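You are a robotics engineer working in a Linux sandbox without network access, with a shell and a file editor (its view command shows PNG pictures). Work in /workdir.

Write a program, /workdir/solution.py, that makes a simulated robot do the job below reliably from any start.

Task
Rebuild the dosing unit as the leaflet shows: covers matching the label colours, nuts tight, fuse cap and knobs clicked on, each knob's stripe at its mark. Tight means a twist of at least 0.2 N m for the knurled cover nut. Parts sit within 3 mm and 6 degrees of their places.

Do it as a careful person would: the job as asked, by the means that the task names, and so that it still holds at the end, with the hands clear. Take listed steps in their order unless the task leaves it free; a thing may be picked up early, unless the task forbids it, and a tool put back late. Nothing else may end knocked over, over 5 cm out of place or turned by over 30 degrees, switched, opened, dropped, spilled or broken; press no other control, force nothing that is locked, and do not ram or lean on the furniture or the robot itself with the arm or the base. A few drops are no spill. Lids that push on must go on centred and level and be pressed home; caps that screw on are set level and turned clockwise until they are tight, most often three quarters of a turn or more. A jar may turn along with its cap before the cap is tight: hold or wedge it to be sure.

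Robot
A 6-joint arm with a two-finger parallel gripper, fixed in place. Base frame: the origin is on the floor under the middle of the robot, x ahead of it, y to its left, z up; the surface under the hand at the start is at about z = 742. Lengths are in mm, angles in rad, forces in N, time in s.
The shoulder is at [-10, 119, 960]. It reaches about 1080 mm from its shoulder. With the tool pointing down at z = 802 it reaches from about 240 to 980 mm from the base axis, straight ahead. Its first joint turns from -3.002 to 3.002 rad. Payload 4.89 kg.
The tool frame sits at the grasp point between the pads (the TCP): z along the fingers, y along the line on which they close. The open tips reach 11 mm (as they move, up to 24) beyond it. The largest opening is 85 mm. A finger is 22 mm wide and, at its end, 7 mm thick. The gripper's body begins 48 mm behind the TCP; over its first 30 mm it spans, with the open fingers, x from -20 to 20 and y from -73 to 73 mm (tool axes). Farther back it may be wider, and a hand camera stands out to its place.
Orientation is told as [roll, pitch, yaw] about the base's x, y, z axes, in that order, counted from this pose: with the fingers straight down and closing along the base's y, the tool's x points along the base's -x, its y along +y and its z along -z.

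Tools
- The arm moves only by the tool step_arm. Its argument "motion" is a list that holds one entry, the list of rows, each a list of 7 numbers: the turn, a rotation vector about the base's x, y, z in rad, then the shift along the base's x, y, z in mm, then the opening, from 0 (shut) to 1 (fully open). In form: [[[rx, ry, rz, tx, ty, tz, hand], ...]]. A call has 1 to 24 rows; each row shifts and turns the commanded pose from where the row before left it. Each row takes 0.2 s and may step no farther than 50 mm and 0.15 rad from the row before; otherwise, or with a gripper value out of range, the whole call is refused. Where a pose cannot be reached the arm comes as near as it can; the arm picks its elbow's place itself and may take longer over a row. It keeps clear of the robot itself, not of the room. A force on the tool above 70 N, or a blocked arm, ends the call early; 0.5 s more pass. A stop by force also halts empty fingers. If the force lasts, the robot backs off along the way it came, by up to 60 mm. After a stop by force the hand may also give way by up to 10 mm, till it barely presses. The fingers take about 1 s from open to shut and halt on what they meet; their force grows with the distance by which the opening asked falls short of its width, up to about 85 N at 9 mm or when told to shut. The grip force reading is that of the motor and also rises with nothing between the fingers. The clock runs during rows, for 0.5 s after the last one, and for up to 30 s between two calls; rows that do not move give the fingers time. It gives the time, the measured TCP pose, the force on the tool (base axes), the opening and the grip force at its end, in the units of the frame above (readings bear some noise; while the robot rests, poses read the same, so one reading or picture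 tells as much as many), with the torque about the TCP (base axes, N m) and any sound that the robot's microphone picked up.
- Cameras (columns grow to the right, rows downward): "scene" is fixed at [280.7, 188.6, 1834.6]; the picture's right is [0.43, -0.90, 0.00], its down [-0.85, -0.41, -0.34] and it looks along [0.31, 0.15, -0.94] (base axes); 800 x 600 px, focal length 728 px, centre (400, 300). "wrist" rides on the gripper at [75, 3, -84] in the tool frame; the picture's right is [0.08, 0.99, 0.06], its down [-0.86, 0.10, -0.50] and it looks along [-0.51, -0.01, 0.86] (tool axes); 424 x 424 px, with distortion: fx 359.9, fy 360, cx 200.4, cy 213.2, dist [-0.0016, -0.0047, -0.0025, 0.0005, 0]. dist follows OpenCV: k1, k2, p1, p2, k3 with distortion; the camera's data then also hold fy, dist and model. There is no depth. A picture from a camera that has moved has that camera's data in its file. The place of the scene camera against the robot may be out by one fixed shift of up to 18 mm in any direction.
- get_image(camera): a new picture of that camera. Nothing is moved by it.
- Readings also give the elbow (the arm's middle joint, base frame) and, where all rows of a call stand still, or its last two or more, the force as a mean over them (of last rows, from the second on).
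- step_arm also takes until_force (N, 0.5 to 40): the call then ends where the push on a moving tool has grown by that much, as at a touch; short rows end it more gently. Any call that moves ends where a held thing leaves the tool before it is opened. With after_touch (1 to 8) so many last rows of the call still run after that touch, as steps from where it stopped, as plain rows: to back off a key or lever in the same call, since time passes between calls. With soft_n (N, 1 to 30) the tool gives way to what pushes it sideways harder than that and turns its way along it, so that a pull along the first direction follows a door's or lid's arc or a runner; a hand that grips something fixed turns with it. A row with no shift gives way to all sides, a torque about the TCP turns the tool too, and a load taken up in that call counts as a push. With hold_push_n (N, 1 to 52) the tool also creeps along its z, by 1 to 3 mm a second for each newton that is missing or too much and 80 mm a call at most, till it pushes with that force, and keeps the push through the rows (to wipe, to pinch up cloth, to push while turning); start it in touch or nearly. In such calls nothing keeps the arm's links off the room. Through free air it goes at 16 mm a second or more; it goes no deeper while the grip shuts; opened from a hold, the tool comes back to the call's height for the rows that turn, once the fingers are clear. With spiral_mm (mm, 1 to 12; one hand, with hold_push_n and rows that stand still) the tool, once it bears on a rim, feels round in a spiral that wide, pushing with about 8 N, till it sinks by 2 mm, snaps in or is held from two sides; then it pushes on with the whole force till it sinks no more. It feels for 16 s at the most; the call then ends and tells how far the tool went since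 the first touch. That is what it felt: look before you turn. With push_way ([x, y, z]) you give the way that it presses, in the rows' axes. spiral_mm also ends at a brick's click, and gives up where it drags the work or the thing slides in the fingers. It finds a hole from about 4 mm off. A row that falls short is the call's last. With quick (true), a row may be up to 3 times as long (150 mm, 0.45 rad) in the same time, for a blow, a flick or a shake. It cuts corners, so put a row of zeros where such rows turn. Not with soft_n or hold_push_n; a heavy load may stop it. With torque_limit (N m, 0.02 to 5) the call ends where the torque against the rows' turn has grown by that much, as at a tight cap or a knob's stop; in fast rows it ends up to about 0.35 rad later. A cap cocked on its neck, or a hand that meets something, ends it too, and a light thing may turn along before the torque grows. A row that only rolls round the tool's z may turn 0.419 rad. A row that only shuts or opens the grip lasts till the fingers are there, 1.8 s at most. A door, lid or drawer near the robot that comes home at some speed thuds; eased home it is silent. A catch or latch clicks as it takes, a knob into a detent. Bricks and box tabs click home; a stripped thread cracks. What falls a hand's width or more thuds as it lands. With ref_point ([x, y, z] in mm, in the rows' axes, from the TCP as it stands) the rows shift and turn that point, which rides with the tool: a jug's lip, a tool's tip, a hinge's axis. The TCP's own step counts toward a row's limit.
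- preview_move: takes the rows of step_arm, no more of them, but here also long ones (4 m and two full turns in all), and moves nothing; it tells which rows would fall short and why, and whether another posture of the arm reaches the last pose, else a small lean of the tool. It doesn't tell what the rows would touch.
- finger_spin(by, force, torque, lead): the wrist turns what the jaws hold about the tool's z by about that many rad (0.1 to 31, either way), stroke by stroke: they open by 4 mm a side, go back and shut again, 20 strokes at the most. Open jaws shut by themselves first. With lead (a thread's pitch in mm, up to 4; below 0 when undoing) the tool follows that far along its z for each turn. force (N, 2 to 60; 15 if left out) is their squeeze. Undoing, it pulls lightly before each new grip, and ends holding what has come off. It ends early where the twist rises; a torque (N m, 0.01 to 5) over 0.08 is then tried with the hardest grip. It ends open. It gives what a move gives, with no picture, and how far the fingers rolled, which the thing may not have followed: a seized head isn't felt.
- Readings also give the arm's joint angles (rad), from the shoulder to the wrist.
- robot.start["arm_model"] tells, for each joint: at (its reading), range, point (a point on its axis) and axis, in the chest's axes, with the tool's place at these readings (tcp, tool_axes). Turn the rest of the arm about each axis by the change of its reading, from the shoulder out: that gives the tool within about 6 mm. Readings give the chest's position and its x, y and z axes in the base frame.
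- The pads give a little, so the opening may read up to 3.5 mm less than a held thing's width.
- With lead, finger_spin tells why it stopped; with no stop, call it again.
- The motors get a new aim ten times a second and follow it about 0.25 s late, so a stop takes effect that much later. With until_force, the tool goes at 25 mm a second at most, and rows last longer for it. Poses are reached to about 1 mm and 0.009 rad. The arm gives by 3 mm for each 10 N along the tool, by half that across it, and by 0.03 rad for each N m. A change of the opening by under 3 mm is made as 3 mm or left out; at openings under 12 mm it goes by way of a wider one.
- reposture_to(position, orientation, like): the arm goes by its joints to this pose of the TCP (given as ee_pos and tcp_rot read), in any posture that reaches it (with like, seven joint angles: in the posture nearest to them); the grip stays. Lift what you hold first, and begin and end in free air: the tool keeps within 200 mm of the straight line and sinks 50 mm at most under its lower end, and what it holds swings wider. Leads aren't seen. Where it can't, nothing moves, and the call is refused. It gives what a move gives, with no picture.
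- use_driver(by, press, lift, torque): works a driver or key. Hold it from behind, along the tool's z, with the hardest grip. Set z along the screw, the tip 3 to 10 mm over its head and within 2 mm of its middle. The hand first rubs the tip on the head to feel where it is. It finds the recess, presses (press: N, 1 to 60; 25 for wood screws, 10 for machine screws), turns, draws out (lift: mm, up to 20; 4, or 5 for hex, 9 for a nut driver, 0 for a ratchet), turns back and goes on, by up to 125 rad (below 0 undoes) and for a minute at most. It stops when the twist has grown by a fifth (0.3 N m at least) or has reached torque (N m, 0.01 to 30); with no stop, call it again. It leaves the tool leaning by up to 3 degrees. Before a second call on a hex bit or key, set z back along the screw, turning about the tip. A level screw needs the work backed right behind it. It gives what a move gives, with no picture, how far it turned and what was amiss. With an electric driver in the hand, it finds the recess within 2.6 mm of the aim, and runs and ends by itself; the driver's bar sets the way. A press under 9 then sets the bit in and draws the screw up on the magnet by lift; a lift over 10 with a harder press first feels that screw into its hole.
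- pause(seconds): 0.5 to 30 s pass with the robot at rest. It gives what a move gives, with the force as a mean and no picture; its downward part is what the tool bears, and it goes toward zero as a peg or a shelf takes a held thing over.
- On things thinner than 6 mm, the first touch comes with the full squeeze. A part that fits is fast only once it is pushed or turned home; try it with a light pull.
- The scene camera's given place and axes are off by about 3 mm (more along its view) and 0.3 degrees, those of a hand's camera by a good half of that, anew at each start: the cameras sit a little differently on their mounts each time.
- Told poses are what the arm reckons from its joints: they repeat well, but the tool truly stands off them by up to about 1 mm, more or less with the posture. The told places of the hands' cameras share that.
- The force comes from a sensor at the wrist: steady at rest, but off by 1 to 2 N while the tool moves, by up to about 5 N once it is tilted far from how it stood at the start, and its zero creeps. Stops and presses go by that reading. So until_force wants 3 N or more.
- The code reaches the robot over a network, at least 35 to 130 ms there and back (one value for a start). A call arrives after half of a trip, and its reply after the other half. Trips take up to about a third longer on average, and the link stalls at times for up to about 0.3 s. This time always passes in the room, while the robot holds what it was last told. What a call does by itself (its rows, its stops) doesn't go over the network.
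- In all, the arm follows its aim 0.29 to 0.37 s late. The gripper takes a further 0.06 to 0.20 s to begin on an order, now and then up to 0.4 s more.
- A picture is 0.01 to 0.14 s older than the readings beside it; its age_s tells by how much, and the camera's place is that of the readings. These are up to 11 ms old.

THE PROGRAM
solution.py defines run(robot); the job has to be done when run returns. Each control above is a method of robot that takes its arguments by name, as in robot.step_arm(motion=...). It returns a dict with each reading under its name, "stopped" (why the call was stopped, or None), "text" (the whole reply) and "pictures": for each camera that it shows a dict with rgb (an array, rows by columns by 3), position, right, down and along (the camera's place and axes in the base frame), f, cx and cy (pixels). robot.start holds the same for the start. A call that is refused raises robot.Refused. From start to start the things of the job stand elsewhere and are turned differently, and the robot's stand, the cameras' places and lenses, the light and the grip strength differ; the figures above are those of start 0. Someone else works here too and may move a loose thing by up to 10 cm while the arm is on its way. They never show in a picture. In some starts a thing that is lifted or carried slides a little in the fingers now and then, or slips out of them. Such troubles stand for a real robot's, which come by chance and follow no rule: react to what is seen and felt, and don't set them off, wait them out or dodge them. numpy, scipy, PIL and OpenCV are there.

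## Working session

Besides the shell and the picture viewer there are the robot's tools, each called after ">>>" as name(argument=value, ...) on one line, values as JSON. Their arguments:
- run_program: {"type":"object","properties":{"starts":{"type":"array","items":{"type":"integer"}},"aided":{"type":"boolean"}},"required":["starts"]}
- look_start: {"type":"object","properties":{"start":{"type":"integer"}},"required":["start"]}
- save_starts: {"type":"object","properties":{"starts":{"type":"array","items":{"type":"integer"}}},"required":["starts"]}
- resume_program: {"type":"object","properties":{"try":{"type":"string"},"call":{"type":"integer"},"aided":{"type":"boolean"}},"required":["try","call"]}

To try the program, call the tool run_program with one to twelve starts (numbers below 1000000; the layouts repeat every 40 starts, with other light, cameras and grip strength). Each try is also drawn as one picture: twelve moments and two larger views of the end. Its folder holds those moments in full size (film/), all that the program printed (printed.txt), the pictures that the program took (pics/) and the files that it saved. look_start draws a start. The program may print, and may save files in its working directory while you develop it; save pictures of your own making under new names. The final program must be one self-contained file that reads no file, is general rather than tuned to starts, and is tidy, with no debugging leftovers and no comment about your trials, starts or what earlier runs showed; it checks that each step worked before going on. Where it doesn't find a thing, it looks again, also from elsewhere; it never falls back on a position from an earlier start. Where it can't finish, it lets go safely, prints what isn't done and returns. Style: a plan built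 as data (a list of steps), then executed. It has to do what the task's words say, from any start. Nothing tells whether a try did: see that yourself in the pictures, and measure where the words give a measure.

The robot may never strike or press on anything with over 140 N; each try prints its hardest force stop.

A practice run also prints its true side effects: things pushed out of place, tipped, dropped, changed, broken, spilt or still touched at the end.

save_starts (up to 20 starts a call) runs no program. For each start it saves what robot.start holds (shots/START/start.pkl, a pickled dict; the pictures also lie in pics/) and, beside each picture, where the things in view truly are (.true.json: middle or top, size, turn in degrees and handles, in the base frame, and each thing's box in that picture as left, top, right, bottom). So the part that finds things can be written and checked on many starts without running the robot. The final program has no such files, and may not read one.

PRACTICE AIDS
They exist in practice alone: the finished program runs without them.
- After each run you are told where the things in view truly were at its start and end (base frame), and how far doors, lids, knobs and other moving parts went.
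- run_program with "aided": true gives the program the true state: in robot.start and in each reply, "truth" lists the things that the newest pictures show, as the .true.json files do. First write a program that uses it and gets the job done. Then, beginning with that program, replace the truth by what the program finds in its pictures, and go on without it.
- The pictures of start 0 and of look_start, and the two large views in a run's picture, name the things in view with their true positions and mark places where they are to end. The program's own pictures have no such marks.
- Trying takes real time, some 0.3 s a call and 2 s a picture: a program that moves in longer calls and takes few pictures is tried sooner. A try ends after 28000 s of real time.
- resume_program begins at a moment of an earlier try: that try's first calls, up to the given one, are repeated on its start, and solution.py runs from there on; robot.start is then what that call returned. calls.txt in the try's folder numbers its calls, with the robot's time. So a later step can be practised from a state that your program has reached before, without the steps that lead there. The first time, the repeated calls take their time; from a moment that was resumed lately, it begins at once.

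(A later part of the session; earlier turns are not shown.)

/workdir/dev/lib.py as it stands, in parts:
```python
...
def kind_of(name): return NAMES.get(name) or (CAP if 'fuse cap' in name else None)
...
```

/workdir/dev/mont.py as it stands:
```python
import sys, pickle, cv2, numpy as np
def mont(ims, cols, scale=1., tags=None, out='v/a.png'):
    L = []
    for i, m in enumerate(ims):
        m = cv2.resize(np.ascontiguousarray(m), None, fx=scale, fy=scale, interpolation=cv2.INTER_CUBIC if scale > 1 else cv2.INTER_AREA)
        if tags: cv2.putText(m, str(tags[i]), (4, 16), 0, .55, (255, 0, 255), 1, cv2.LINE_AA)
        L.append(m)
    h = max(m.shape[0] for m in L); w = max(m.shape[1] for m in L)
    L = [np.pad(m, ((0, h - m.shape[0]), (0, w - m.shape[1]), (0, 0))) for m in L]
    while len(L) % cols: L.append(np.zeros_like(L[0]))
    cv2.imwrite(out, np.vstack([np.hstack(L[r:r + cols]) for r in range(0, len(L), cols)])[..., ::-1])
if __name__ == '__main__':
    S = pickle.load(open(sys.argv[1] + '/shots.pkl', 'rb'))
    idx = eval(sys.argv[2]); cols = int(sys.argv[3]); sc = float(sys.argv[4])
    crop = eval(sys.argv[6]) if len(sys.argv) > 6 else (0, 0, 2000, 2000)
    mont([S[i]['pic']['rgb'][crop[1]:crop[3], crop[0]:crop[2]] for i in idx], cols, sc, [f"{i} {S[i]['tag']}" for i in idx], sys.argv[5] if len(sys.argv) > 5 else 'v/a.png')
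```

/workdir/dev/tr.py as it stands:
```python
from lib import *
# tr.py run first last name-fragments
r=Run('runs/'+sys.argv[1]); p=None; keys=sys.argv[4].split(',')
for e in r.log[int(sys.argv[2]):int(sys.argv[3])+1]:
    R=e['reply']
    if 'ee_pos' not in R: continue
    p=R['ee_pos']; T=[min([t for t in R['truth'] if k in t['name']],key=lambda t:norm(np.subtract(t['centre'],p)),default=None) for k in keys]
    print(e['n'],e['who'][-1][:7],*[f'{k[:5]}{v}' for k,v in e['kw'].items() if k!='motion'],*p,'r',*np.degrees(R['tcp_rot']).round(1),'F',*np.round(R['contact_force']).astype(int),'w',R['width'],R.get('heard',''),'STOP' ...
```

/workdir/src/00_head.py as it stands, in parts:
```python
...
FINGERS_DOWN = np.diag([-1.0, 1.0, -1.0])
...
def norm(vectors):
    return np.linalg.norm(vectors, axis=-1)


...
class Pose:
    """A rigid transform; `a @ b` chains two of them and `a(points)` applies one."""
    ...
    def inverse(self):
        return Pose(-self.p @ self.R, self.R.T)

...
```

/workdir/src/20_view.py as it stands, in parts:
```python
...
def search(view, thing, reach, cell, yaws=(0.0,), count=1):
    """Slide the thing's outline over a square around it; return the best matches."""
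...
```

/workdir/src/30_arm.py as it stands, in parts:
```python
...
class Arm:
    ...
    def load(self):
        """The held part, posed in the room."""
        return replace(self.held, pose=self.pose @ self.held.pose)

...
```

>>> run_program(starts=[1022,1023,1024,1025,1026,1027,1029,1030,1031,1033,1034,1035], aided=true)

```text
start 1022: the program ran to its end; ended at 1001 s after 460 calls; force stops 0; side effects: none; picture: runs/022_start1022/film.png
truly, at the start (base frame, mm): white dosing unit middle [600.0, 301.0, 778.0], turned 22.0 degrees; cream squeeze tube middle [499.0, 626.0, 749.0], turned -25.0 degrees; orange roller hub middle [542.0, 571.0, 752.0], turned 133.0 degrees; red pump cover middle [896.0, 147.0, 749.0], turned -5.0 degrees; cream squeeze tube middle [516.0, 766.0, 749.0], turned -12.0 degrees; orange roller hub middle [322.0, 607.0, 752.0], turned -131.0 degrees; blue pump cover middle [404.0, 665.0, 749.0], turned -136.0 degrees; cream squeeze tube middle [812.0, 119.0, 749.0], turned -159.0 degrees; orange roller hub middle [923.0, 76.0, 752.0], turned 4.0 degrees; yellow pump cover middle [592.0, 667.0, 749.0], turned -110.0 degrees; ceramic fuse middle [734.0, -118.0, 753.0], turned 148.0 degrees; knurled cover nut middle [380.0, 590.0, 746.0], turned -9.0 degrees; knurled cover nut middle [425.0, 533.0, 746.0], turned -170.0 degrees; black speed knob middle [864.0, -3.0, 747.0], turned 103.0 degrees; knurled cover nut middle [471.0, 501.0, 746.0], turned -113.0 degrees; knurled cover nut middle [682.0, 62.0, 746.0], turned 51.0 degrees
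truly, at the end (base frame, mm): white dosing unit middle [600.0, 301.0, 778.0], turned 22.0 degrees; cream squeeze tube middle [593.0, 318.0, 802.0], turned 22.0 degrees; red pump cover middle [506.0, 295.0, 817.0], turned 22.0 degrees; cream squeeze tube middle [677.0, 352.0, 802.0], turned 22.0 degrees; blue pump cover middle [589.0, 329.0, 817.0], turned -158.0 degrees; cream squeeze tube middle [510.0, 285.0, 802.0], turned 22.0 degrees; yellow pump cover middle [673.0, 362.0, 817.0], turned -158.0 degrees; knurled cover nut middle [632.0, 322.0, 822.0], turned -1.0 degrees; knurled cover nut middle [548.0, 289.0, 822.0], turned -133.0 degrees; black speed knob middle [703.0, 285.0, 799.0], turned 22.0 degrees; knurled cover nut middle [547.0, 335.0, 822.0], turned -53.0 degrees; knurled cover nut middle [463.0, 302.0, 822.0], turned 58.0 degrees; black speed knob middle [536.0, 219.0, 799.0], turned 21.0 degrees; knurled cover nut middle [630.0, 368.0, 822.0], turned -121.0 degrees; knurled cover nut middle [715.0, 356.0, 818.0], turned 135.0 degrees; black speed knob middle [619.0, 252.0, 799.0], turned 23.0 degrees

start 1023: the program ran to its end; ended at 1476 s after 697 calls; force stops 0; side effects: none; picture: runs/022_start1023/film.png
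truly, at the start (base frame, mm): white dosing unit middle [647.0, 47.0, 782.0], turned 4.0 degrees; cream squeeze tube middle [876.0, 275.0, 753.0], turned -63.0 degrees; orange roller hub middle [752.0, 230.0, 755.0], turned -172.0 degrees; red pump cover middle [739.0, -233.0, 753.0], turned 155.0 degrees; cream squeeze tube middle [790.0, 402.0, 753.0], turned 0.0 degrees; orange roller hub middle [695.0, 438.0, 755.0], turned -104.0 degrees; blue pump cover middle [761.0, 304.0, 753.0], turned 84.0 degrees; cream squeeze tube middle [646.0, -224.0, 753.0], turned -118.0 degrees; orange roller hub middle [725.0, -304.0, 755.0], turned -118.0 degrees; yellow pump cover middle [877.0, 386.0, 753.0], turned -52.0 degrees; ceramic fuse middle [536.0, -342.0, 760.0], turned -98.0 degrees; knurled cover nut middle [682.0, 378.0, 749.0], turned 83.0 degrees; knurled cover nut middle [682.0, 345.0, 749.0], turned -24.0 degrees; black speed knob middle [611.0, -284.0, 750.0], turned -142.0 degrees; knurled cover nut middle [679.0, 248.0, 749.0], turned 59.0 degrees; knurled cover nut middle [459.0, -161.0, 745.0], turned -70.0 degrees
truly, at the end (base frame, mm): white dosing unit middle [647.0, 48.0, 782.0], turned 4.0 degrees; cream squeeze tube middle [646.0, 67.0, 805.0], turned 4.0 degrees; red pump cover middle [554.0, 72.0, 820.0], turned -176.0 degrees; cream squeeze tube middle [556.0, 61.0, 805.0], turned 3.0 degrees; blue pump cover middle [645.0, 77.0, 820.0], turned 4.0 degrees; cream squeeze tube middle [736.0, 72.0, 805.0], turned 4.0 degrees; yellow pump cover middle [735.0, 84.0, 820.0], turned 4.0 degrees; ceramic fuse middle [521.0, 321.0, 756.0], turned -16.0 degrees; knurled cover nut middle [606.0, 97.0, 828.0], turned 104.0 degrees; knurled cover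 nut middle [684.0, 59.0, 828.0], turned -11.0 degrees; black speed knob middle [611.0, -284.0, 750.0], turned -142.0 degrees; knurled cover nut middle [696.0, 103.0, 828.0], turned 145.0 degrees; knurled cover nut middle [774.0, 64.0, 821.0], turned -43.0 degrees; black speed knob middle [661.0, -327.0, 750.0], turned -65.0 degrees; knurled cover nut middle [593.0, 53.0, 828.0], turned 92.0 degrees; knurled cover nut middle [516.0, 91.0, 828.0], turned 168.0 degrees

start 1024: the program ran to its end; ended at 1141 s after 473 calls; force stops 0; side effects: none; picture: runs/022_start1024/film.png
truly, at the start (base frame, mm): white dosing unit middle [500.0, 353.0, 776.0], turned -92.0 degrees; cream squeeze tube middle [620.0, 690.0, 748.0], turned 89.0 degrees; orange roller hub middle [527.0, 600.0, 750.0], turned -166.0 degrees; red pump cover middle [725.0, 155.0, 747.0], turned -160.0 degrees; cream squeeze tube middle [503.0, 695.0, 748.0], turned -107.0 degrees; orange roller hub middle [340.0, 742.0, 750.0], turned 42.0 degrees; blue pump cover middle [447.0, 781.0, 748.0], turned 17.0 degrees; cream squeeze tube middle [638.0, 126.0, 747.0], turned -162.0 degrees; orange roller hub middle [753.0, 94.0, 749.0], turned -56.0 degrees; yellow pump cover middle [567.0, 804.0, 748.0], turned -37.0 degrees; ceramic fuse middle [496.0, -3.0, 751.0], turned -100.0 degrees; knurled cover nut middle [417.0, 677.0, 744.0], turned 90.0 degrees; knurled cover nut middle [436.0, 641.0, 744.0], turned 48.0 degrees; black speed knob middle [684.0, 76.0, 745.0], turned 38.0 degrees; knurled cover nut middle [446.0, 573.0, 744.0], turned 73.0 degrees; knurled cover nut middle [511.0, 76.0, 743.0], turned 175.0 degrees
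truly, at the end (base frame, mm): white dosing unit middle [499.0, 353.0, 776.0], turned -92.0 degrees; cream squeeze tube middle [519.0, 353.0, 800.0], turned -93.0 degrees; red pump cover middle [533.0, 442.0, 815.0], turned -92.0 degrees; cream squeeze tube middle [522.0, 443.0, 800.0], turned -92.0 degrees; blue pump cover middle [530.0, 351.0, 815.0], turned -92.0 degrees; cream squeeze tube middle [516.0, 262.0, 800.0], turned -92.0 degrees; yellow pump cover middle [527.0, 261.0, 815.0], turned -92.0 degrees; knurled cover nut middle [504.0, 225.0, 816.0], turned 90.0 degrees; knurled cover nut middle [549.0, 298.0, 822.0], turned 60.0 degrees; black speed knob middle [444.0, 264.0, 798.0], turned -91.0 degrees; knurled cover nut middle [507.0, 315.0, 822.0], turned 41.0 degrees; knurled cover nut middle [555.0, 479.0, 822.0], turned 159.0 degrees; black speed knob middle [450.0, 445.0, 798.0], turned -92.0 degrees; knurled cover nut middle [510.0, 405.0, 822.0], turned -53.0 degrees; knurled cover nut middle [552.0, 389.0, 822.0], turned -148.0 degrees; black speed knob middle [447.0, 355.0, 798.0], turned -91.0 degrees

start 1025: the program ran to its end; ended at 1090 s after 458 calls; force stops 0; side effects: none; picture: runs/022_start1025/film.png
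truly, at the start (base frame, mm): white dosing unit middle [774.0, 59.0, 791.0], turned -104.0 degrees; cream squeeze tube middle [878.0, 430.0, 760.0], turned -75.0 degrees; orange roller hub middle [851.0, 254.0, 762.0], turned 93.0 degrees; red pump cover middle [833.0, 331.0, 760.0], turned -3.0 degrees; cream squeeze tube middle [958.0, 368.0, 760.0], turned -174.0 degrees; orange roller hub middle [797.0, 439.0, 762.0], turned 100.0 degrees; blue pump cover middle [872.0, -218.0, 760.0], turned -94.0 degrees; cream squeeze tube middle [776.0, -200.0, 760.0], turned -62.0 degrees; orange roller hub middle [827.0, -307.0, 762.0], turned 170.0 degrees; yellow pump cover middle [943.0, 267.0, 760.0], turned 80.0 degrees; ceramic fuse middle [627.0, -278.0, 768.0], turned 69.0 degrees; knurled cover nut middle [773.0, 404.0, 756.0], turned -135.0 degrees; knurled cover nut middle [765.0, 325.0, 756.0], turned 67.0 degrees; black speed knob middle [782.0, -281.0, 757.0], turned 39.0 degrees; knurled cover nut middle [741.0, 297.0, 756.0], turned 37.0 degrees; knurled cover nut middle [677.0, -128.0, 756.0], turned -3.0 degrees
truly, at the end (base frame, mm): white dosing unit middle [774.0, 59.0, 791.0], turned -104.0 degrees; cream squeeze tube middle [816.0, 147.0, 815.0], turned -104.0 degrees; red pump cover middle [827.0, 144.0, 831.0], turned -104.0 degrees; cream squeeze tube middle [793.0, 55.0, 815.0], turned -104.0 degrees; blue pump cover middle [805.0, 52.0, 831.0], turned -104.0 degrees; cream squeeze tube middle [771.0, -38.0, 815.0], turned -104.0 degrees; yellow pump cover middle [782.0, -41.0, 831.0], turned 76.0 degrees; knurled cover nut middle [836.0, 84.0, 839.0], turned -68.0 degrees; knurled cover nut middle [796.0, 111.0, 839.0], turned 176.0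 degrees; black speed knob middle [720.0, 72.0, 813.0], turned -103.0 degrees; knurled cover nut middle [859.0, 177.0, 839.0], turned -24.0 degrees; knurled cover nut middle [813.0, -8.0, 839.0], turned 114.0 degrees; black speed knob middle [697.0, -20.0, 813.0], turned -105.0 degrees; knurled cover nut middle [750.0, -74.0, 832.0], turned 153.0 degrees; knurled cover nut middle [773.0, 19.0, 839.0], turned -64.0 degrees; black speed knob middle [742.0, 165.0, 813.0], turned -103.0 degrees

start 1026: the program ran to its end; ended at 1302 s after 553 calls; force stops 0; side effects: none; picture: runs/022_start1026/film.png
truly, at the start (base frame, mm): white dosing unit middle [673.0, 273.0, 782.0], turned 23.0 degrees; cream squeeze tube middle [828.0, 102.0, 750.0], turned -35.0 degrees; orange roller hub middle [702.0, 499.0, 753.0], turned 140.0 degrees; red pump cover middle [718.0, 34.0, 750.0], turned 96.0 degrees; cream squeeze tube middle [690.0, 572.0, 751.0], turned 121.0 degrees; orange roller hub middle [624.0, 674.0, 753.0], turned -130.0 degrees; blue pump cover middle [832.0, 515.0, 751.0], turned 84.0 degrees; cream squeeze tube middle [714.0, 676.0, 751.0], turned -85.0 degrees; orange roller hub middle [847.0, -1.0, 753.0], turned 111.0 degrees; yellow pump cover middle [837.0, 634.0, 751.0], turned -129.0 degrees; ceramic fuse middle [483.0, -32.0, 754.0], turned -62.0 degrees; knurled cover nut middle [639.0, 635.0, 747.0], turned -111.0 degrees; knurled cover nut middle [605.0, 578.0, 747.0], turned -48.0 degrees; black speed knob middle [779.0, -2.0, 748.0], turned 55.0 degrees; knurled cover nut middle [616.0, 542.0, 747.0], turned -99.0 degrees; knurled cover nut middle [575.0, 102.0, 742.0], turned -149.0 degrees
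truly, at the end (base frame, mm): white dosing unit middle [673.0, 273.0, 782.0], turned 23.0 degrees; cream squeeze tube middle [576.0, 256.0, 807.0], turned 22.0 degrees; red pump cover middle [572.0, 266.0, 823.0], turned -157.0 degrees; cream squeeze tube middle [665.0, 292.0, 807.0], turned 22.0 degrees; blue pump cover middle [660.0, 303.0, 823.0], turned -157.0 degrees; cream squeeze tube middle [754.0, 330.0, 807.0], turned 22.0 degrees; yellow pump cover middle [750.0, 341.0, 823.0], turned -157.0 degrees; knurled cover nut middle [704.0, 346.0, 829.0], turned -45.0 degrees; knurled cover nut middle [706.0, 297.0, 829.0], turned 21.0 degrees; black speed knob middle [694.0, 222.0, 804.0], turned 24.0 degrees; knurled cover nut middle [615.0, 309.0, 829.0], turned -42.0 degrees; knurled cover nut middle [795.0, 334.0, 824.0], turned -1.0 degrees; black speed knob middle [606.0, 184.0, 804.0], turned 23.0 degrees; knurled cover nut middle [617.0, 260.0, 829.0], turned 65.0 degrees; knurled cover nut middle [526.0, 272.0, 829.0], turned 118.0 degrees; black speed knob middle [783.0, 259.0, 804.0], turned 22.0 degrees

start 1027: the program ran to its end; ended at 20787 s after 6355 calls; force stops 0; side effects: dosing fuse on the floor; picture: runs/022_start1027/film.png
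truly, at the start (base frame, mm): white dosing unit middle [491.0, 393.0, 779.0], turned -8.0 degrees; cream squeeze tube middle [446.0, 864.0, 750.0], turned 79.0 degrees; orange roller hub middle [481.0, 672.0, 752.0], turned -149.0 degrees; red pump cover middle [553.0, 860.0, 750.0], turned -22.0 degrees; cream squeeze tube middle [476.0, 771.0, 750.0], turned -39.0 degrees; orange roller hub middle [351.0, 881.0, 752.0], turned -57.0 degrees; blue pump cover middle [620.0, 200.0, 750.0], turned 159.0 degrees; cream squeeze tube middle [731.0, 192.0, 750.0], turned -15.0 degrees; orange roller hub middle [714.0, 108.0, 752.0], turned 11.0 degrees; yellow pump cover middle [587.0, 712.0, 750.0], turned 23.0 degrees; ceramic fuse middle [554.0, 27.0, 757.0], turned 81.0 degrees; knurled cover nut middle [355.0, 783.0, 746.0], turned 131.0 degrees; knurled cover nut middle [384.0, 742.0, 746.0], turned -48.0 degrees; black speed knob middle [648.0, 111.0, 747.0], turned -109.0 degrees; knurled cover nut middle [353.0, 688.0, 746.0], turned -167.0 degrees; knurled cover nut middle [466.0, 200.0, 746.0], turned -144.0 degrees
truly, at the end (base frame, mm): white dosing unit middle [489.0, 405.0, 779.0], turned -3.0 degrees; cream squeeze tube middle [581.0, 418.0, 802.0], turned -3.0 degrees; red pump cover middle [401.0, 440.0, 817.0], turned -3.0 degrees; cream squeeze tube middle [490.0, 424.0, 802.0], turned -4.0 degrees; blue pump cover middle [491.0, 435.0, 817.0], turned 176.0 degrees; cream squeeze tube middle [401.0, 429.0, 802.0], turned -3.0 degrees; yellow pump cover middle [581.0, 429.0, 817.0], turned -3.0 degrees; knurled cover nut middle [545.0, 453.0, 824.0], turned 146.0 degrees; knurled cover nut middle [527.0, 411.0, 824.0], turned -23.0 degrees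; black speed knob middle [221.0, 542.0, 744.0], turned 117.0 degrees; knurled cover nut middle [455.0, 459.0, 824.0], turned -123.0 degrees; knurled cover nut middle [403.0, -100.0, 745.0], turned 140.0 degrees; black speed knob middle [694.0, 94.0, 747.0], turned -71.0 degrees; knurled cover nut middle [437.0, 417.0, 824.0], turned -144.0 degrees; knurled cover nut middle [365.0, 464.0, 824.0], turned -60.0 degrees; black speed knob middle [526.0, 130.0, 747.0], turned -17.0 degrees

start 1029: the program ran to its end; ended at 1688 s after 624 calls; force stops 0; side effects: none; picture: runs/022_start1029/film.png
truly, at the start (base frame, mm): white dosing unit middle [489.0, 413.0, 794.0], turned -131.0 degrees; cream squeeze tube middle [530.0, 845.0, 763.0], turned 132.0 degrees; orange roller hub middle [596.0, 693.0, 766.0], turned -134.0 degrees; red pump cover middle [711.0, 216.0, 763.0], turned 167.0 degrees; cream squeeze tube middle [688.0, 757.0, 763.0], turned 57.0 degrees; orange roller hub middle [449.0, 826.0, 766.0], turned 125.0 degrees; blue pump cover middle [654.0, 840.0, 763.0], turned 95.0 degrees; cream squeeze tube middle [617.0, 171.0, 763.0], turned 120.0 degrees; orange roller hub middle [756.0, 136.0, 766.0], turned -70.0 degrees; yellow pump cover middle [564.0, 766.0, 763.0], turned -135.0 degrees; ceramic fuse middle [629.0, 9.0, 771.0], turned -2.0 degrees; knurled cover nut middle [476.0, 786.0, 759.0], turned -132.0 degrees; knurled cover nut middle [485.0, 715.0, 759.0], turned 170.0 degrees; black speed knob middle [675.0, 125.0, 761.0], turned -103.0 degrees; knurled cover nut middle [497.0, 671.0, 759.0], turned -73.0 degrees; knurled cover nut middle [504.0, 127.0, 759.0], turned -96.0 degrees
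truly, at the end (base frame, mm): white dosing unit middle [488.0, 414.0, 794.0], turned -131.0 degrees; cream squeeze tube middle [503.0, 401.0, 819.0], turned -131.0 degrees; red pump cover middle [574.0, 465.0, 834.0], turned -131.0 degrees; cream squeeze tube middle [441.0, 329.0, 819.0], turned -132.0 degrees; blue pump cover middle [512.0, 394.0, 834.0], turned 49.0 degrees; cream squeeze tube middle [565.0, 472.0, 819.0], turned -131.0 degrees; yellow pump cover middle [450.0, 322.0, 834.0], turned -131.0 degrees; knurled cover nut middle [555.0, 408.0, 841.0], turned -83.0 degrees; knurled cover nut middle [531.0, 450.0, 841.0], turned -168.0 degrees; black speed knob middle [384.0, 379.0, 816.0], turned -133.0 degrees; knurled cover nut middle [617.0, 479.0, 841.0], turned 172.0 degrees; knurled cover nut middle [469.0, 379.0, 841.0], turned -102.0 degrees; black speed knob middle [446.0, 450.0, 816.0], turned -135.0 degrees; knurled cover nut middle [406.0, 307.0, 835.0], turned 102.0 degrees; knurled cover nut middle [492.0, 337.0, 841.0], turned -154.0 degrees; black speed knob middle [509.0, 522.0, 816.0], turned -131.0 degrees

start 1030: the program ran to its end; ended at 2648 s after 986 calls; force stops 0; side effects: none; picture: runs/022_start1030/film.png
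truly, at the start (base frame, mm): white dosing unit middle [627.0, 145.0, 784.0], turned 153.0 degrees; cream squeeze tube middle [788.0, 513.0, 755.0], turned 84.0 degrees; orange roller hub middle [651.0, 390.0, 758.0], turned 144.0 degrees; red pump cover middle [629.0, -81.0, 755.0], turned -137.0 degrees; cream squeeze tube middle [688.0, 472.0, 755.0], turned -104.0 degrees; orange roller hub middle [597.0, 572.0, 758.0], turned -157.0 degrees; blue pump cover middle [741.0, -111.0, 755.0], turned -70.0 degrees; cream squeeze tube middle [699.0, 557.0, 755.0], turned -178.0 degrees; orange roller hub middle [734.0, -207.0, 758.0], turned -13.0 degrees; yellow pump cover middle [785.0, 414.0, 755.0], turned -14.0 degrees; ceramic fuse middle [439.0, -222.0, 759.0], turned 133.0 degrees; knurled cover nut middle [609.0, 502.0, 751.0], turned 85.0 degrees; knurled cover nut middle [579.0, 466.0, 751.0], turned 111.0 degrees; black speed knob middle [651.0, -189.0, 753.0], turned 175.0 degrees; knurled cover nut middle [581.0, 429.0, 751.0], turned -51.0 degrees; knurled cover nut middle [499.0, -109.0, 751.0], turned -44.0 degrees
truly, at the end (base frame, mm): white dosing unit middle [626.0, 145.0, 784.0], turned 153.0 degrees; cream squeeze tube middle [536.0, 169.0, 808.0], turned 154.0 degrees; red pump cover middle [693.0, 77.0, 823.0], turned 153.0 degrees; cream squeeze tube middle [699.0, 87.0, 808.0], turned 153.0 degrees; blue pump cover middle [613.0, 118.0, 823.0], turned -27.0 degrees; cream squeeze tube middle [618.0, 127.0, 808.0], turned 153.0 degrees; yellow pump cover middle [532.0, 159.0, 823.0], turned -27.0 degrees; knurled cover nut middle [555.0, 123.0, 829.0], turned 105.0 degrees; knurled cover nut middle [589.0, 154.0, 829.0], turned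 141.0 degrees; black speed knob middle [650.0, 192.0, 806.0], turned 152.0 degrees; knurled cover nut middle [508.0, 195.0, 824.0], turned 37.0 degrees; knurled cover nut middle [670.0, 113.0, 829.0], turned -72.0 degrees; black speed knob middle [569.0, 233.0, 806.0], turned 152.0 degrees; knurled cover nut middle [717.0, 41.0, 829.0], turned 93.0 degrees; knurled cover nut middle [636.0, 82.0, 829.0], turned 25.0 degrees; black speed knob middle [731.0, 151.0, 806.0], turned 153.0 degrees

start 1031: the program ran to its end; ended at 1449 s after 648 calls; force stops 0; side effects: none; picture: runs/022_start1031/film.png
truly, at the start (base frame, mm): white dosing unit middle [657.0, 267.0, 779.0], turned -91.0 degrees; cream squeeze tube middle [795.0, 646.0, 747.0], turned 102.0 degrees; orange roller hub middle [685.0, 498.0, 750.0], turned -42.0 degrees; red pump cover middle [857.0, 19.0, 747.0], turned 64.0 degrees; cream squeeze tube middle [812.0, 497.0, 747.0], turned 116.0 degrees; orange roller hub middle [630.0, 684.0, 750.0], turned 44.0 degrees; blue pump cover middle [683.0, 578.0, 747.0], turned -1.0 degrees; cream squeeze tube middle [701.0, 673.0, 747.0], turned -1.0 degrees; orange roller hub middle [838.0, -88.0, 750.0], turned -103.0 degrees; yellow pump cover middle [721.0, 33.0, 747.0], turned -166.0 degrees; ceramic fuse middle [586.0, -110.0, 755.0], turned 84.0 degrees; knurled cover nut middle [594.0, 636.0, 743.0], turned 9.0 degrees; knurled cover nut middle [580.0, 561.0, 743.0], turned 144.0 degrees; black speed knob middle [761.0, -44.0, 744.0], turned 15.0 degrees; knurled cover nut middle [581.0, 520.0, 743.0], turned 161.0 degrees; knurled cover nut middle [646.0, 64.0, 743.0], turned -172.0 degrees
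truly, at the end (base frame, mm): white dosing unit middle [659.0, 268.0, 779.0], turned -91.0 degrees; cream squeeze tube middle [678.0, 167.0, 805.0], turned -91.0 degrees; red pump cover middle [694.0, 366.0, 821.0], turned 89.0 degrees; cream squeeze tube middle [682.0, 367.0, 805.0], turned -91.0 degrees; blue pump cover middle [692.0, 267.0, 821.0], turned -91.0 degrees; cream squeeze tube middle [680.0, 267.0, 805.0], turned -91.0 degrees; yellow pump cover middle [690.0, 168.0, 821.0], turned -91.0 degrees; knurled cover nut middle [666.0, 127.0, 822.0], turned -114.0 degrees; knurled cover nut middle [668.0, 226.0, 830.0], turned -147.0 degrees; black speed knob middle [599.0, 170.0, 802.0], turned -89.0 degrees; knurled cover nut middle [715.0, 209.0, 830.0], turned -118.0 degrees; knurled cover nut middle [670.0, 326.0, 830.0], turned -76.0 degrees; black speed knob middle [601.0, 269.0, 802.0], turned -90.0 degrees; knurled cover nut middle [717.0, 308.0, 830.0], turned -52.0 degrees; knurled cover nut middle [719.0, 407.0, 830.0], turned -136.0 degrees; black speed knob middle [603.0, 368.0, 802.0], turned -91.0 degrees

start 1033: the program ran to its end; ended at 1016 s after 461 calls; force stops 0; side effects: none; picture: runs/022_start1033/film.png
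truly, at the start (base frame, mm): white dosing unit middle [575.0, 398.0, 789.0], turned 89.0 degrees; cream squeeze tube middle [707.0, 172.0, 759.0], turned -150.0 degrees; orange roller hub middle [543.0, 600.0, 762.0], turned -42.0 degrees; red pump cover middle [627.0, 639.0, 760.0], turned -15.0 degrees; cream squeeze tube middle [543.0, 676.0, 760.0], turned 2.0 degrees; orange roller hub middle [443.0, 812.0, 762.0], turned -124.0 degrees; blue pump cover middle [534.0, 783.0, 760.0], turned 106.0 degrees; cream squeeze tube middle [600.0, 182.0, 759.0], turned -56.0 degrees; orange roller hub middle [708.0, 98.0, 762.0], turned -147.0 degrees; yellow pump cover middle [655.0, 784.0, 760.0], turned -111.0 degrees; ceramic fuse middle [556.0, -5.0, 767.0], turned 32.0 degrees; knurled cover nut middle [478.0, 724.0, 756.0], turned 81.0 degrees; knurled cover nut middle [486.0, 656.0, 756.0], turned -35.0 degrees; black speed knob middle [647.0, 113.0, 757.0], turned -103.0 degrees; knurled cover nut middle [472.0, 598.0, 756.0], turned -66.0 degrees; knurled cover nut middle [465.0, 168.0, 755.0], turned 69.0 degrees
truly, at the end (base frame, mm): white dosing unit middle [573.0, 398.0, 789.0], turned 89.0 degrees; cream squeeze tube middle [556.0, 489.0, 812.0], turned 89.0 degrees; red pump cover middle [542.0, 308.0, 827.0], turned -91.0 degrees; cream squeeze tube middle [553.0, 307.0, 812.0], turned 89.0 degrees; blue pump cover middle [543.0, 398.0, 827.0], turned 89.0 degrees; cream squeeze tube middle [554.0, 399.0, 812.0], turned 89.0 degrees; yellow pump cover middle [545.0, 489.0, 827.0], turned -91.0 degrees; knurled cover nut middle [567.0, 526.0, 828.0], turned 112.0 degrees; knurled cover nut middle [522.0, 452.0, 833.0], turned 48.0 degrees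; black speed knob middle [626.0, 397.0, 810.0], turned 91.0 degrees; knurled cover nut middle [521.0, 361.0, 833.0], turned -6.0 degrees; knurled cover nut middle [565.0, 436.0, 833.0], turned -159.0 degrees; black speed knob middle [627.0, 488.0, 810.0], turned 90.0 degrees; knurled cover nut middle [564.0, 345.0, 833.0], turned -20.0 degrees; knurled cover nut middle [520.0, 270.0, 833.0], turned -72.0 degrees; black speed knob middle [625.0, 306.0, 810.0], turned 89.0 degrees

start 1034: the program ran to its end; ended at 1015 s after 440 calls; force stops 0; side effects: none; picture: runs/022_start1034/film.png
truly, at the start (base frame, mm): white dosing unit middle [554.0, 301.0, 792.0], turned -159.0 degrees; cream squeeze tube middle [727.0, 114.0, 760.0], turned 133.0 degrees; orange roller hub middle [559.0, 504.0, 762.0], turned -145.0 degrees; red pump cover middle [669.0, 562.0, 760.0], turned -52.0 degrees; cream squeeze tube middle [547.0, 573.0, 760.0], turned 123.0 degrees; orange roller hub middle [427.0, 685.0, 762.0], turned 139.0 degrees; blue pump cover middle [618.0, 53.0, 760.0], turned 93.0 degrees; cream squeeze tube middle [635.0, 666.0, 760.0], turned 154.0 degrees; orange roller hub middle [762.0, 17.0, 763.0], turned 163.0 degrees; yellow pump cover middle [530.0, 680.0, 760.0], turned 8.0 degrees; ceramic fuse middle [596.0, -123.0, 768.0], turned 13.0 degrees; knurled cover nut middle [428.0, 599.0, 756.0], turned 180.0 degrees; knurled cover nut middle [455.0, 569.0, 756.0], turned -133.0 degrees; black speed knob middle [678.0, -26.0, 758.0], turned -90.0 degrees; knurled cover nut middle [462.0, 512.0, 756.0], turned 157.0 degrees; knurled cover nut middle [514.0, -56.0, 756.0], turned 167.0 degrees
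truly, at the end (base frame, mm): white dosing unit middle [554.0, 301.0, 792.0], turned -159.0 degrees; cream squeeze tube middle [656.0, 317.0, 819.0], turned -159.0 degrees; red pump cover middle [660.0, 305.0, 835.0], turned -159.0 degrees; cream squeeze tube middle [562.0, 281.0, 819.0], turned -159.0 degrees; blue pump cover middle [566.0, 270.0, 835.0], turned -159.0 degrees; cream squeeze tube middle [469.0, 246.0, 819.0], turned -158.0 degrees; yellow pump cover middle [473.0, 234.0, 835.0], turned 21.0 degrees; knurled cover nut middle [519.0, 278.0, 842.0], turned -81.0 degrees; black speed knob middle [534.0, 356.0, 816.0], turned -161.0 degrees; knurled cover nut middle [520.0, 227.0, 842.0], turned -166.0 degrees; knurled cover nut middle [613.0, 262.0, 842.0], turned 168.0 degrees; black speed knob middle [440.0, 320.0, 816.0], turned -161.0 degrees; knurled cover nut middle [707.0, 298.0, 842.0], turned -159.0 degrees; knurled cover nut middle [612.0, 313.0, 842.0], turned -149.0 degrees; black speed knob middle [627.0, 391.0, 816.0], turned -161.0 degrees; grey fuse cap middle [487.0, 338.0, 837.0], turned 107.0 degrees

start 1035: the program ran to its end; ended at 1340 s after 543 calls; force stops 0; side effects: none; picture: runs/022_start1035/film.png
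truly, at the start (base frame, mm): white dosing unit middle [624.0, 86.0, 777.0], turned -23.0 degrees; cream squeeze tube middle [770.0, -213.0, 746.0], turned 33.0 degrees; orange roller hub middle [707.0, 315.0, 749.0], turned -43.0 degrees; red pump cover middle [783.0, 476.0, 746.0], turned -32.0 degrees; cream squeeze tube middle [758.0, 378.0, 746.0], turned 167.0 degrees; orange roller hub middle [676.0, 509.0, 749.0], turned -3.0 degrees; blue pump cover middle [877.0, 438.0, 746.0], turned 73.0 degrees; cream squeeze tube middle [653.0, -167.0, 746.0], turned -43.0 degrees; orange roller hub middle [732.0, -274.0, 749.0], turned 177.0 degrees; yellow pump cover middle [846.0, 309.0, 746.0], turned 87.0 degrees; ceramic fuse middle [566.0, -296.0, 754.0], turned -28.0 degrees; knurled cover nut middle [648.0, 466.0, 742.0], turned -99.0 degrees; knurled cover nut middle [656.0, 388.0, 742.0], turned -68.0 degrees; black speed knob middle [680.0, -274.0, 744.0], turned 151.0 degrees; knurled cover nut middle [645.0, 336.0, 742.0], turned -126.0 degrees; knurled cover nut middle [598.0, -140.0, 742.0], turned 131.0 degrees
truly, at the end (base frame, mm): white dosing unit middle [624.0, 86.0, 777.0], turned -23.0 degrees; cream squeeze tube middle [719.0, 67.0, 801.0], turned -23.0 degrees; red pump cover middle [550.0, 152.0, 817.0], turned -23.0 degrees; cream squeeze tube middle [546.0, 142.0, 801.0], turned -23.0 degrees; blue pump cover middle [637.0, 115.0, 817.0], turned 157.0 degrees; cream squeeze tube middle [633.0, 105.0, 801.0], turned -23.0 degrees; yellow pump cover middle [723.0, 78.0, 817.0], turned 157.0 degrees; knurled cover nut middle [696.0, 114.0, 825.0], turned -76.0 degrees; knurled cover nut middle [663.0, 79.0, 825.0], turned 68.0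 degrees; black speed knob middle [602.0, 35.0, 799.0], turned -24.0 degrees; knurled cover nut middle [610.0, 151.0, 825.0], turned -82.0 degrees; knurled cover nut middle [577.0, 116.0, 825.0], turned -162.0 degrees; black speed knob middle [689.0, -2.0, 799.0], turned -22.0 degrees; knurled cover nut middle [523.0, 189.0, 825.0], turned -4.0 degrees; knurled cover nut middle [750.0, 41.0, 818.0], turned -148.0 degrees; black speed knob middle [515.0, 73.0, 799.0], turned -24.0 degrees
```

```bash
cd /workdir; python3 dev/odd.py 022 | cut -c1-330; tail -qn3 runs/022*/printed.txt | grep real | tr '\n' ';'
```

```text
022_start1022 OK 
   tube1#18 slid5.6(0.75) T7.8 T-0.1 ^0.2 
   tube3#60 slid2.7(0.68) T0.7 ^0.1 
   cover9#173 [#178 SETBACK the yellow cover is no longer where it was] T14.2 T15.4 T15.3 T0.4 ^-0.0
022_start1023 
   tube3#59 slid2.5(0.49) T-1.2 ^-0.0 
   cover7#133 ex1(0.7) T-0.7 ^0.2 
   fuse16#322 T21.4 T21.7 T21.7 T21.4 T21.5 T21.6 T21.7 T22.5......... [#372 SETBACK the fuse did not go in] T22.2 T22.5 T22.4 T22.0 T22.2 T22.2 T22.3 T22.8.........+ restood T21.6 T21.9 T21.5 T21.5 T21.2 T21.7 T21.7 T22.1.........+ T21.9 T22.4 T22.1 T21.9 T21.7 T21.8 T22.0 T22.4.........+ restood T21.5 T21.6 T21.7 T21.4 T21.3 T
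022_start1024 OK 
   tube2#38 slid6.2(0.65) T-0.4 ^-0.5 
   cover8#164 slid4.9(0.73) T-0.2 ^-0.4 
   cover9#182 restood slid6.0(0.79) T-0.5 ^-0.3 
   fuse16#334 T21.9 T22.1 T21.8 T21.3 T20.0 T15.8 ^14.4 P25 P40 ^-0.0
022_start1025 OK 
   tube1#18 slid6.2(0.72) T-0.1 ^-0.1 
   tube3#79 slid7.4(0.75) T-0.1 ^-0.3 
   fuse16#334 T21.9 T19.1 ^19.5 P25 P40 P52 P52 P58 ^0.2 
   cap17#361 slid-2.5(0.75) T2.3 ^1.7 P25s ^0.4s
022_start1026 OK 
   hub5#108 [#118 SETBACK the fingers missed the hub] restood T-0.2 ^-0.3
022_start1027 
   nut11#265 slid11.4(0.18) slid14.7(0.35) [#282 SETBACK the nut slipped out of the fingers] [#283 LOST at [438.42 417.31 827.26]] T5.8 
   nut15#380 ex90(0.52) ex90(0.37) ex90(0.45) ex90(0.59) [#417 SETBACK the nut is no longer where it was] ex90(0.44) ex90(0.47) ex90(0.45) ex90(0.45) ex90(0.46) ex90(0.43) ex90(0.42) ex90(0.41) ex90(0.42) ex90(0.39) ex90(0.38) ex90(0.37) ex90(0.41) ex88(0.48) ex90(0.41) ex90(0.41) ex90(0.41) ex90(0.48) restood ex90(0.4) ex90(0.3
022_start1029 OK 
   tube2#40 !#56 {'stopped in row 7': 'the held thing left the tool; the commanded pose is now the measured [#56 SETBACK the arm was stopped (stopped in row 7: the held thin] [#57 LOST at [434.51 724.43 865.98]] ex1(0.81) restood T-0.1 ^-0.2 
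   nut13#354 !#369 {'heard': 'thud', 'stopped in row 6': 'the held thing left the tool; the commanded pose is [#369 SETBACK the arm was stopped (stopped in row 6: the held thin] [#370 LOST at [490.84 194.58 866.57]] T6.3 
   nut15#423 ex92(0.74) ex93(0.7) restood T6.1 @ @ @ ^0.1 
   knob19#569 slid-3.0(0.8) T1.5 ^1.2 P25 P40s ^0.2s <-2deg
022_start1030 OK 
   hub5#124 [#134 SETBACK the fingers missed the hub] T0.5 ^0.1 
   cover9#212 slid-2.5(0.8) T-0.3 ^0.4 
   nut14#309 !#318 {'heard': 'thud', 'stopped in row 6': 'the held thing left the tool; the commanded pose is [#318 SETBACK the arm was stopped (stopped in row 6: the held thin] [#319 LOST at [571.12 312.93 858.5 ]] T4.7 
   nut15#347 ex90(0.49) ex90(0.48) ex15(0.5) ex90(0.33) ex90(0.34) ex90(0.34) ex90(0.43) ex90(0.34) ex90(0.32) ex90(0.35) ex90(0.33) ex90(0.3) ex102(0.46) ex90(0.23) ex90(0.11) ex90(0.44) ex90(0.49) restood T4.6 @ @ ^0.4 
   fuse16#656 ex90(0.28) ex90(0.29) ex90(0.31) ex90(0.34) ex90(0.27) ex93(0.44) ex90(0.29) ex11(0.45) T17.3 ^17.9 P25 P40 ^0.5
022_start1031 OK 
   hub4#110 T8.8 T11.6 T10.4 T11.6 T10.2 T10.5 T10.1 T11.8............ ^1.0 
   hub5#183 T9.1 T9.4 T9.3 T11.4 T10.9 T9.9 T10.1 T10.1............ ^1.2 P25 ^1.1 
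   hub6#260 T10.6 T9.5 T8.9 T11.3 T9.7 T11.2 T10.1 T11.3.......... ^1.1 P25 ^1.1 
   fuse16#504 T22.9 T22.8 T23.3 T23.4 T23.0 T22.9 T22.6 T19.0 ^20.3 P25 P40 P52 P52 P58 P62 ^1.6
022_start1033 OK 
   tube3#63 slid6.8(0.72) T0.3 ^0.1
022_start1034 OK
022_start1035 OK 
   tube3#59 slid5.9(0.64) T0.1 ^0.2 
   nut13#264 !#273 {'heard': 'thud', 'stopped in row 7': 'the held thing left the tool; the commanded pose is [#273 SETBACK the arm was stopped (stopped in row 7: the held thin] [#274 LOST at [659.87 257.2  848.61]] T6.6 
   nut15#325 ex90(0.34) ex90(0.35) ex90(0.33) ex90(0.3) ex90(0.3) T6.7 @ @ @ ^0.4
real 1805 cpu 93;real 3179 cpu 129;real 2015 cpu 113;real 1927 cpu 117;real 2323 cpu 137;real 20790 cpu 10046;real 2851 cpu 383;real 3538 cpu 758;real 2430 cpu 84;real 1801 cpu 99;real 1881 cpu 78;real 2215 cpu 171;
```

```bash
cd /workdir; python3 - <<'E'
import glob,re
for d in sorted(glob.glob('runs/*')):
    try: L=open(d+'/printed.txt').read().split('\n')
    except Exception: continue
    k=0;step='';lift=0;ev=[]
    for i,l in enumerate(L):
        if l.startswith('====='): k+=1; step=l.split('[')[0][6:].strip()
        if 'pick/grip' in l: lift+=1; g=l
        if l.startswith('  #') and 'held thing left' in l:
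            f=lambda s:(float(re.search(r' t(\S+) ',s).group(1)),*eval(re.search(r' t\S+ (\[[^]]*\])',s).group(1)))
            try: a,b=f(g),f(l); ev.append((step,k,lift,'dt',round(b[0]-a[0],1),'dxy',round(((b[1]-a[1])**2+(b[2]-a[2])**2)**.5),'dz',round(b[3]-a[3]),re.search(r' w\S+',g).group(0),re.search(r' w\S+',l).group(0)))
            except Exception as e: ev.append((step,k))
    for e in ev: print(d[5:],*e)
E
awk '/^===== nut/{c++} c==2' runs/022_start1027/printed.txt | head -42 | sed -E 's/perform\///' | cut -c1-170
```

```text
009_start1004 hub 6 8 dt 51.5 dxy 445 dz 309  w12.4/47.9  w0.0/38.8
018_start1009 nut 10 12 dt 1.8 dxy 92 dz 114  w20.4/85.7  w0.0/49.0
018_start1011 yellow cover 9 11 dt 1.9 dxy 85 dz 114  w22.7/33.0  w0.0/24.4
018_start1015 nut 15 21 dt 1.7 dxy 49 dz 118  w20.4/72.2  w0.0/54.1
018_start1016 nut 13 15 dt 2.2 dxy 160 dz 114  w22.4/92.6  w0.0/57.4
022_start1029 tube 2 2 dt 2.3 dxy 142 dz 114  w65.1/47.2  w12.1/0.8
022_start1029 nut 13 17 dt 2.0 dxy 113 dz 114  w20.9/49.1  w0.0/35.4
022_start1030 nut 14 17 dt 1.9 dxy 116 dz 114  w20.5/33.3  w0.0/24.5
022_start1035 nut 13 14 dt 2.3 dxy 130 dz 114  w20.8/32.2  w0.0/25.1
===== nut [-56.16   7.    21.  ]
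  #266 look/fly 8  t578.4 [468.0, 191.8, 888.9] [0.007, 0.003, 0.456] F[0.4, -0.4, -0.7] Mz0.0 w85.2/0.1 
  #267 locate/look get_image
locate nut 0.89 [466.06 198.99 739.39] (0.9, array([465.98, 199.19, 739.39]), 0)
grasp 7.6 lean 0.0 cost 3.0 gaps [31.7, -2.9]
  #268 pick/fly 14  t585.9 [465.0, 205.5, 877.3] [-0.007, 0.004, -1.223] F[0.0, -0.8, -0.1] Mz0.01 w50.5/0.0 
  #269 pick/fly 2 {'until_force': 15} t589.2 [462.9, 204.3, 811.8] [0.0, 0.002, -1.222] F[0.1, 0.2, 0.2] Mz0.01 w50.5/0.0 
  #270 take/pick get_image
pregrasp 0.89 [0.19 0.86 0.  ] -1.2
  #271 take/pick 4  t590.8 [465.1, 205.0, 795.6] [-0.002, -0.005, -1.248] F[0.8, 0.1, 0.4] Mz0.02 w29.2/0.0 
  #272 take/pick 6 {'until_force': 8} t592.7 [463.8, 206.1, 767.6] [0.003, 0.0, -1.237] F[0.7, 0.3, 0.0] Mz0.01 w29.2/0.0 
  #273 pick/grip 1  t598.5 [463.5, 205.9, 767.9] [0.005, 0.0, -1.244] F[-1.2, -0.1, 0.0] Mz-0.07 w21.5/88.6 
  #274 line_up/fly 10  t601.3 [435.6, 411.8, 881.7] [0.004, 0.0, -0.313] F[1.8, -1.1, -0.7] Mz0.01 w0.0/64.0 {'heard': 'thud'}
  #275 line_up/fly 1 {'until_force': 15} t602.6 [434.6, 409.7, 867.2] [0.004, -0.002, -0.313] F[-0.1, 0.6, -0.3] Mz0.02 w0.0/63.7 {'heard': 'thud'}
  #276 line_up get_image
slide fits [(0.0, 0.0), (0.0, -3.0), (0.0, 3.0), (0.0, 6.0), (0.0, 9.0), (0.18, 11.4)]
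held 0.18 [-0.03 -0.06 11.38] 0.0
unit 0.2 [-1.23  1.37  0.  ] 1.06
  #277 look/fly 9  t605.4 [457.3, 348.0, 1084.7] [0.005, 0.002, 0.742] F[0.1, -0.5, -0.9] Mz-0.01 w0.0/63.7 
  #278 spot_unit/look get_image
unit (0.7753250409803871, array([490.49, 407.09, 791.77]), 0.9396891208025706)
  #279 line_up/fly 6  t608.7 [431.9, 414.2, 881.8] [0.0, -0.002, 0.55] F[0.9, -0.5, 0.1] Mz0.01 w0.0/63.9 
  #280 line_up/fly 1 {'until_force': 15} t610.0 [433.4, 412.8, 867.0] [0.005, 0.003, 0.548] F[0.4, -0.5, -0.1] Mz0.03 w0.0/64.3 
  #281 line_up get_image
slide fits [(0.0, 0.0), (0.0, -3.0), (0.0, 3.0), (0.0, 6.0), (0.0, 9.0), (0.38, 14.7)]
held 0.35 [ 0.1  -0.02 14.68] 0.0
unit 0.67 [0.07 0.24 0.  ] 0.08
  #282 insert/shift 5  t611.9 [433.1, 413.9, 855.8] [0.005, 0.003, 0.548] F[-0.2, -0.1, -0.4] Mz0.01 w0.0/63.4 
front nut of the left pump: the nut slipped out of the fingers
SETBACK the nut slipped out of the fingers
  #283 recover/grip 1  t612.8 [433.1, 413.9, 855.8] [0.005, 0.003, 0.548] F[0.0, 0.1, -0.4] Mz0.02 w0.0/64.2 
LOST at [438.42 417.31 827.26]
  #284 recover 5  t614.5 [433.0, 414.0, 894.9] [0.005, 0.003, 0.548] F[0.8, 0.6, -0.3] Mz-0.01 w0.0/63.6 
  #285 look/fly 7  t617.8 [408.6, 168.2, 885.9] [0.005, -0.004, 0.469] F[-0.2, 0.7, 0.0] Mz0.01 w84.8/0.1 
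  #286 locate/look get_image
locate nut 0.81 [406.82 175.58 735.39] (0.85, array([406.93, 175.6 , 735.39]), 0)
  #287 look/fly 17  t624.1 [412.3, 181.5, 885.3] [-0.005, -0.002, 2.667] F[0.0, -0.9, 0.4] Mz0.01 w84.8/0.1 
  #288 examine/look get_image
  #289 look/fly 24  t629.8 [403.0, 179.3, 886.0] [0.003, 0.005, -0.498] F[0.5, 0.0, 0.3] Mz0.01 w84.8/0.1 
  #290 look/fly 9  t632.3 [399.7, 178.4, 886.2] [0.002, 0.007, -1.735] F[-0.3, 0.1, 0.0] Mz0.0 w84.8/0.0 
  #291 examine/look get_image
examined 11 0.74 [406.66 175.59 735.39] 0
```

```bash
cd /workdir; cat > dev/slides.py <<'E'
from lib import *
import collections
S=collections.defaultdict(list); N=collections.Counter()
for d in sorted(glob.glob('runs/*')):
    if not any(d[5:].startswith(p) for p in sys.argv[1:]): continue
    try: log=pickle.load(open(d+'/log.pkl','rb'))['log']
    except Exception: continue
    cur=None; lift=0; ev=[]
    for e in log[1:]:
        R=e['reply']
        if 'ee_pos' in R: last=R
        if not R.get('truth'): continue
        T=Pose(last['ee_pos'],Rotation.from_euler('xyz',last['tcp_rot']).as_matrix()@FINGERS_DOWN)
        t=min([t for t in R['truth'] if kind_of(t['name'])] or [None],key=lambda t:norm(T([0,0,20])-t['centre']) if t else 0)
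        if not t: continue
        q=T.inverse()(t['centre'])
        if e['who']==['pick','grip']: cur=(t['name'],q); lift+=1
        elif cur and e['call']=='get_image' and 'line_up' in e['who']:
            k=cur[0].split()[-1]
            if t['name']==cur[0] and last['width']>4:
                N[k]+=1; dz=q-cur[1]
                if norm(dz)>2.2: S[k].append(round(dz[2],1)); ev.append(f'{k}{lift}:{dz[2]:.0f}@{last["time_s"]:.0f}')
            cur=None
        elif 'held thing left' in str(R.get('stopped')): ev.append(f'DROP{lift}@{last["time_s"]:.0f}'); cur=None
        elif 'set_down' in e['who']: cur=None
    if ev: print(d[-4:],*ev,end=' | ')
print()
for k in N: print(k,N[k],len(S[k]),S[k])
E
python3 dev/slides.py 01{0,1,2,3,4,5,6,8} 022; python3 dev/tr.py 022_start1027 255 275 unit,nut | cut -c1-170 | tail -21
```

```text
1004 tube2:6@171 | 1004 tube3:6@137 | 1010 cover7:4@284 | 1037 nut13:-2@479 | 1004 tube1:3@72 hub5:5@232 hub6:4@261 cover10:-3@380 fuse21:86@934 | 1007 hub7:3@279 | 1009 tube2:2@94 DROP12@455 | 1011 cover9:3@345 DROP11@430 fuse24:80@1114 | 1014 cover9:-3@326 | 1015 tube3:3@139 DROP21@746 | 1016 hub8:5@342 DROP15@542 | 1037 tube3:6@136 | 1022 tube1:5@66 tube3:3@146 | 1024 tube2:7@100 cover8:6@374 cover10:6@452 | 1025 tube1:6@61 tube4:7@222 | 1029 DROP2@112 DROP17@1001 | 1030 cover12:-4@451 DROP17@632 | 1033 tube3:7@142 | 1035 tube3:6@142 DROP14@537 fuse22:80@1299 | 
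tube 107 13 [5.8, 5.9, 3.3, 1.6, 2.8, 5.9, 4.9, 3.1, 6.7, 6.4, 6.6, 7.2, 6.2]
hub 105 4 [5.4, 4.3, 3.0, 4.9]
cover 102 7 [3.7, -3.1, 2.5, -2.9, 5.7, 5.6, -3.8]
nut 122 1 [-2.4]
fuse 32 3 [85.8, 80.0, 80.3]
knob 28 0 []
255 grip 537.4 102.1 767.3 r 0.2 -0.1 -10.6 F 0 -1 1 w 20.5   | 491 393 779 -8 0 | 466 200 746 -144 0 |
256 fly 373.5 461.0 881.2 r 0.4 -0.2 11.5 F 1 0 0 w 20.5   | 491 393 779 -8 0 | 353 688 746 -167 0 |
257 fly until15 372.3 462.7 866.5 r -0.1 -0.1 12.0 F 0 0 0 w 20.5   | 491 393 779 -8 0 | 353 688 746 -167 0 |
259 shift 373.3 462.7 855.4 r -0.1 -0.1 12.0 F 0 0 -1 w 20.5   | 491 393 779 -8 0 | 353 688 746 -167 0 |
260 shift until10 373.0 462.6 845.5 r 0.0 -0.1 12.0 F 1 0 1 w 20.5  STOP | 491 393 779 -8 0 | 353 688 746 -167 0 |
261 grip 373.0 462.6 845.5 r -0.1 -0.1 12.0 F 1 1 1 w 29.5   | 491 393 779 -8 0 | 353 688 746 -167 0 |
262 let_go 372.8 462.6 883.2 r -0.1 -0.1 12.0 F 1 0 0 w 29.5   | 491 393 779 -8 0 | 353 688 746 -167 0 |
263 screw 372.9 462.3 856.4 r -0.1 -0.1 12.0 F 0 1 -1 w 32.8   | 491 393 779 -8 0 | 353 688 746 -167 0 |
264 screw until8 372.5 462.5 841.3 r -0.1 -0.1 12.0 F 0 0 0 w 32.8   | 491 393 779 -8 0 | 353 688 746 -167 0 |
265 screw 371.9 461.8 871.6 r 0.0 -0.1 12.0 F 0 0 -1 w 32.8   | 491 393 779 -8 0 | 353 688 746 -167 0 |
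266 fly 468.0 191.8 888.9 r 0.4 0.2 26.1 F 0 0 -1 w 85.2   | 491 393 779 -8 0 | 466 200 746 -144 0 |
268 fly 465.0 205.5 877.3 r -0.4 0.2 -70.1 F 0 -1 0 w 50.5   | 491 393 779 -8 0 | 466 200 746 -144 0 |
269 fly until15 462.9 204.3 811.8 r 0.0 0.1 -70.0 F 0 0 0 w 50.5   | 491 393 779 -8 0 | 466 200 746 -144 0 |
271 pick 465.1 205.0 795.6 r -0.1 -0.3 -71.5 F 1 0 0 w 29.2   | 491 393 779 -8 0 | 466 200 746 -144 0 |
272 pick until8 463.8 206.1 767.6 r 0.2 0.0 -70.9 F 1 0 0 w 29.2   | 491 393 779 -8 0 | 466 200 746 -144 0 |
273 grip 463.5 205.9 767.9 r 0.3 0.0 -71.3 F -1 0 0 w 21.5   | 491 393 779 -8 0 | 467 202 746 -161 0 |
274 fly 435.6 411.8 881.7 r 0.2 0.0 -17.9 F 2 -1 -1 w 0.0 thud  | 490 405 779 -4 0 | 353 688 746 -167 0 |
275 fly until15 434.6 409.7 867.2 r 0.2 -0.1 -17.9 F 0 1 0 w 0.0 thud  | 490 405 779 -4 0 | 353 688 746 -167 0 |
```

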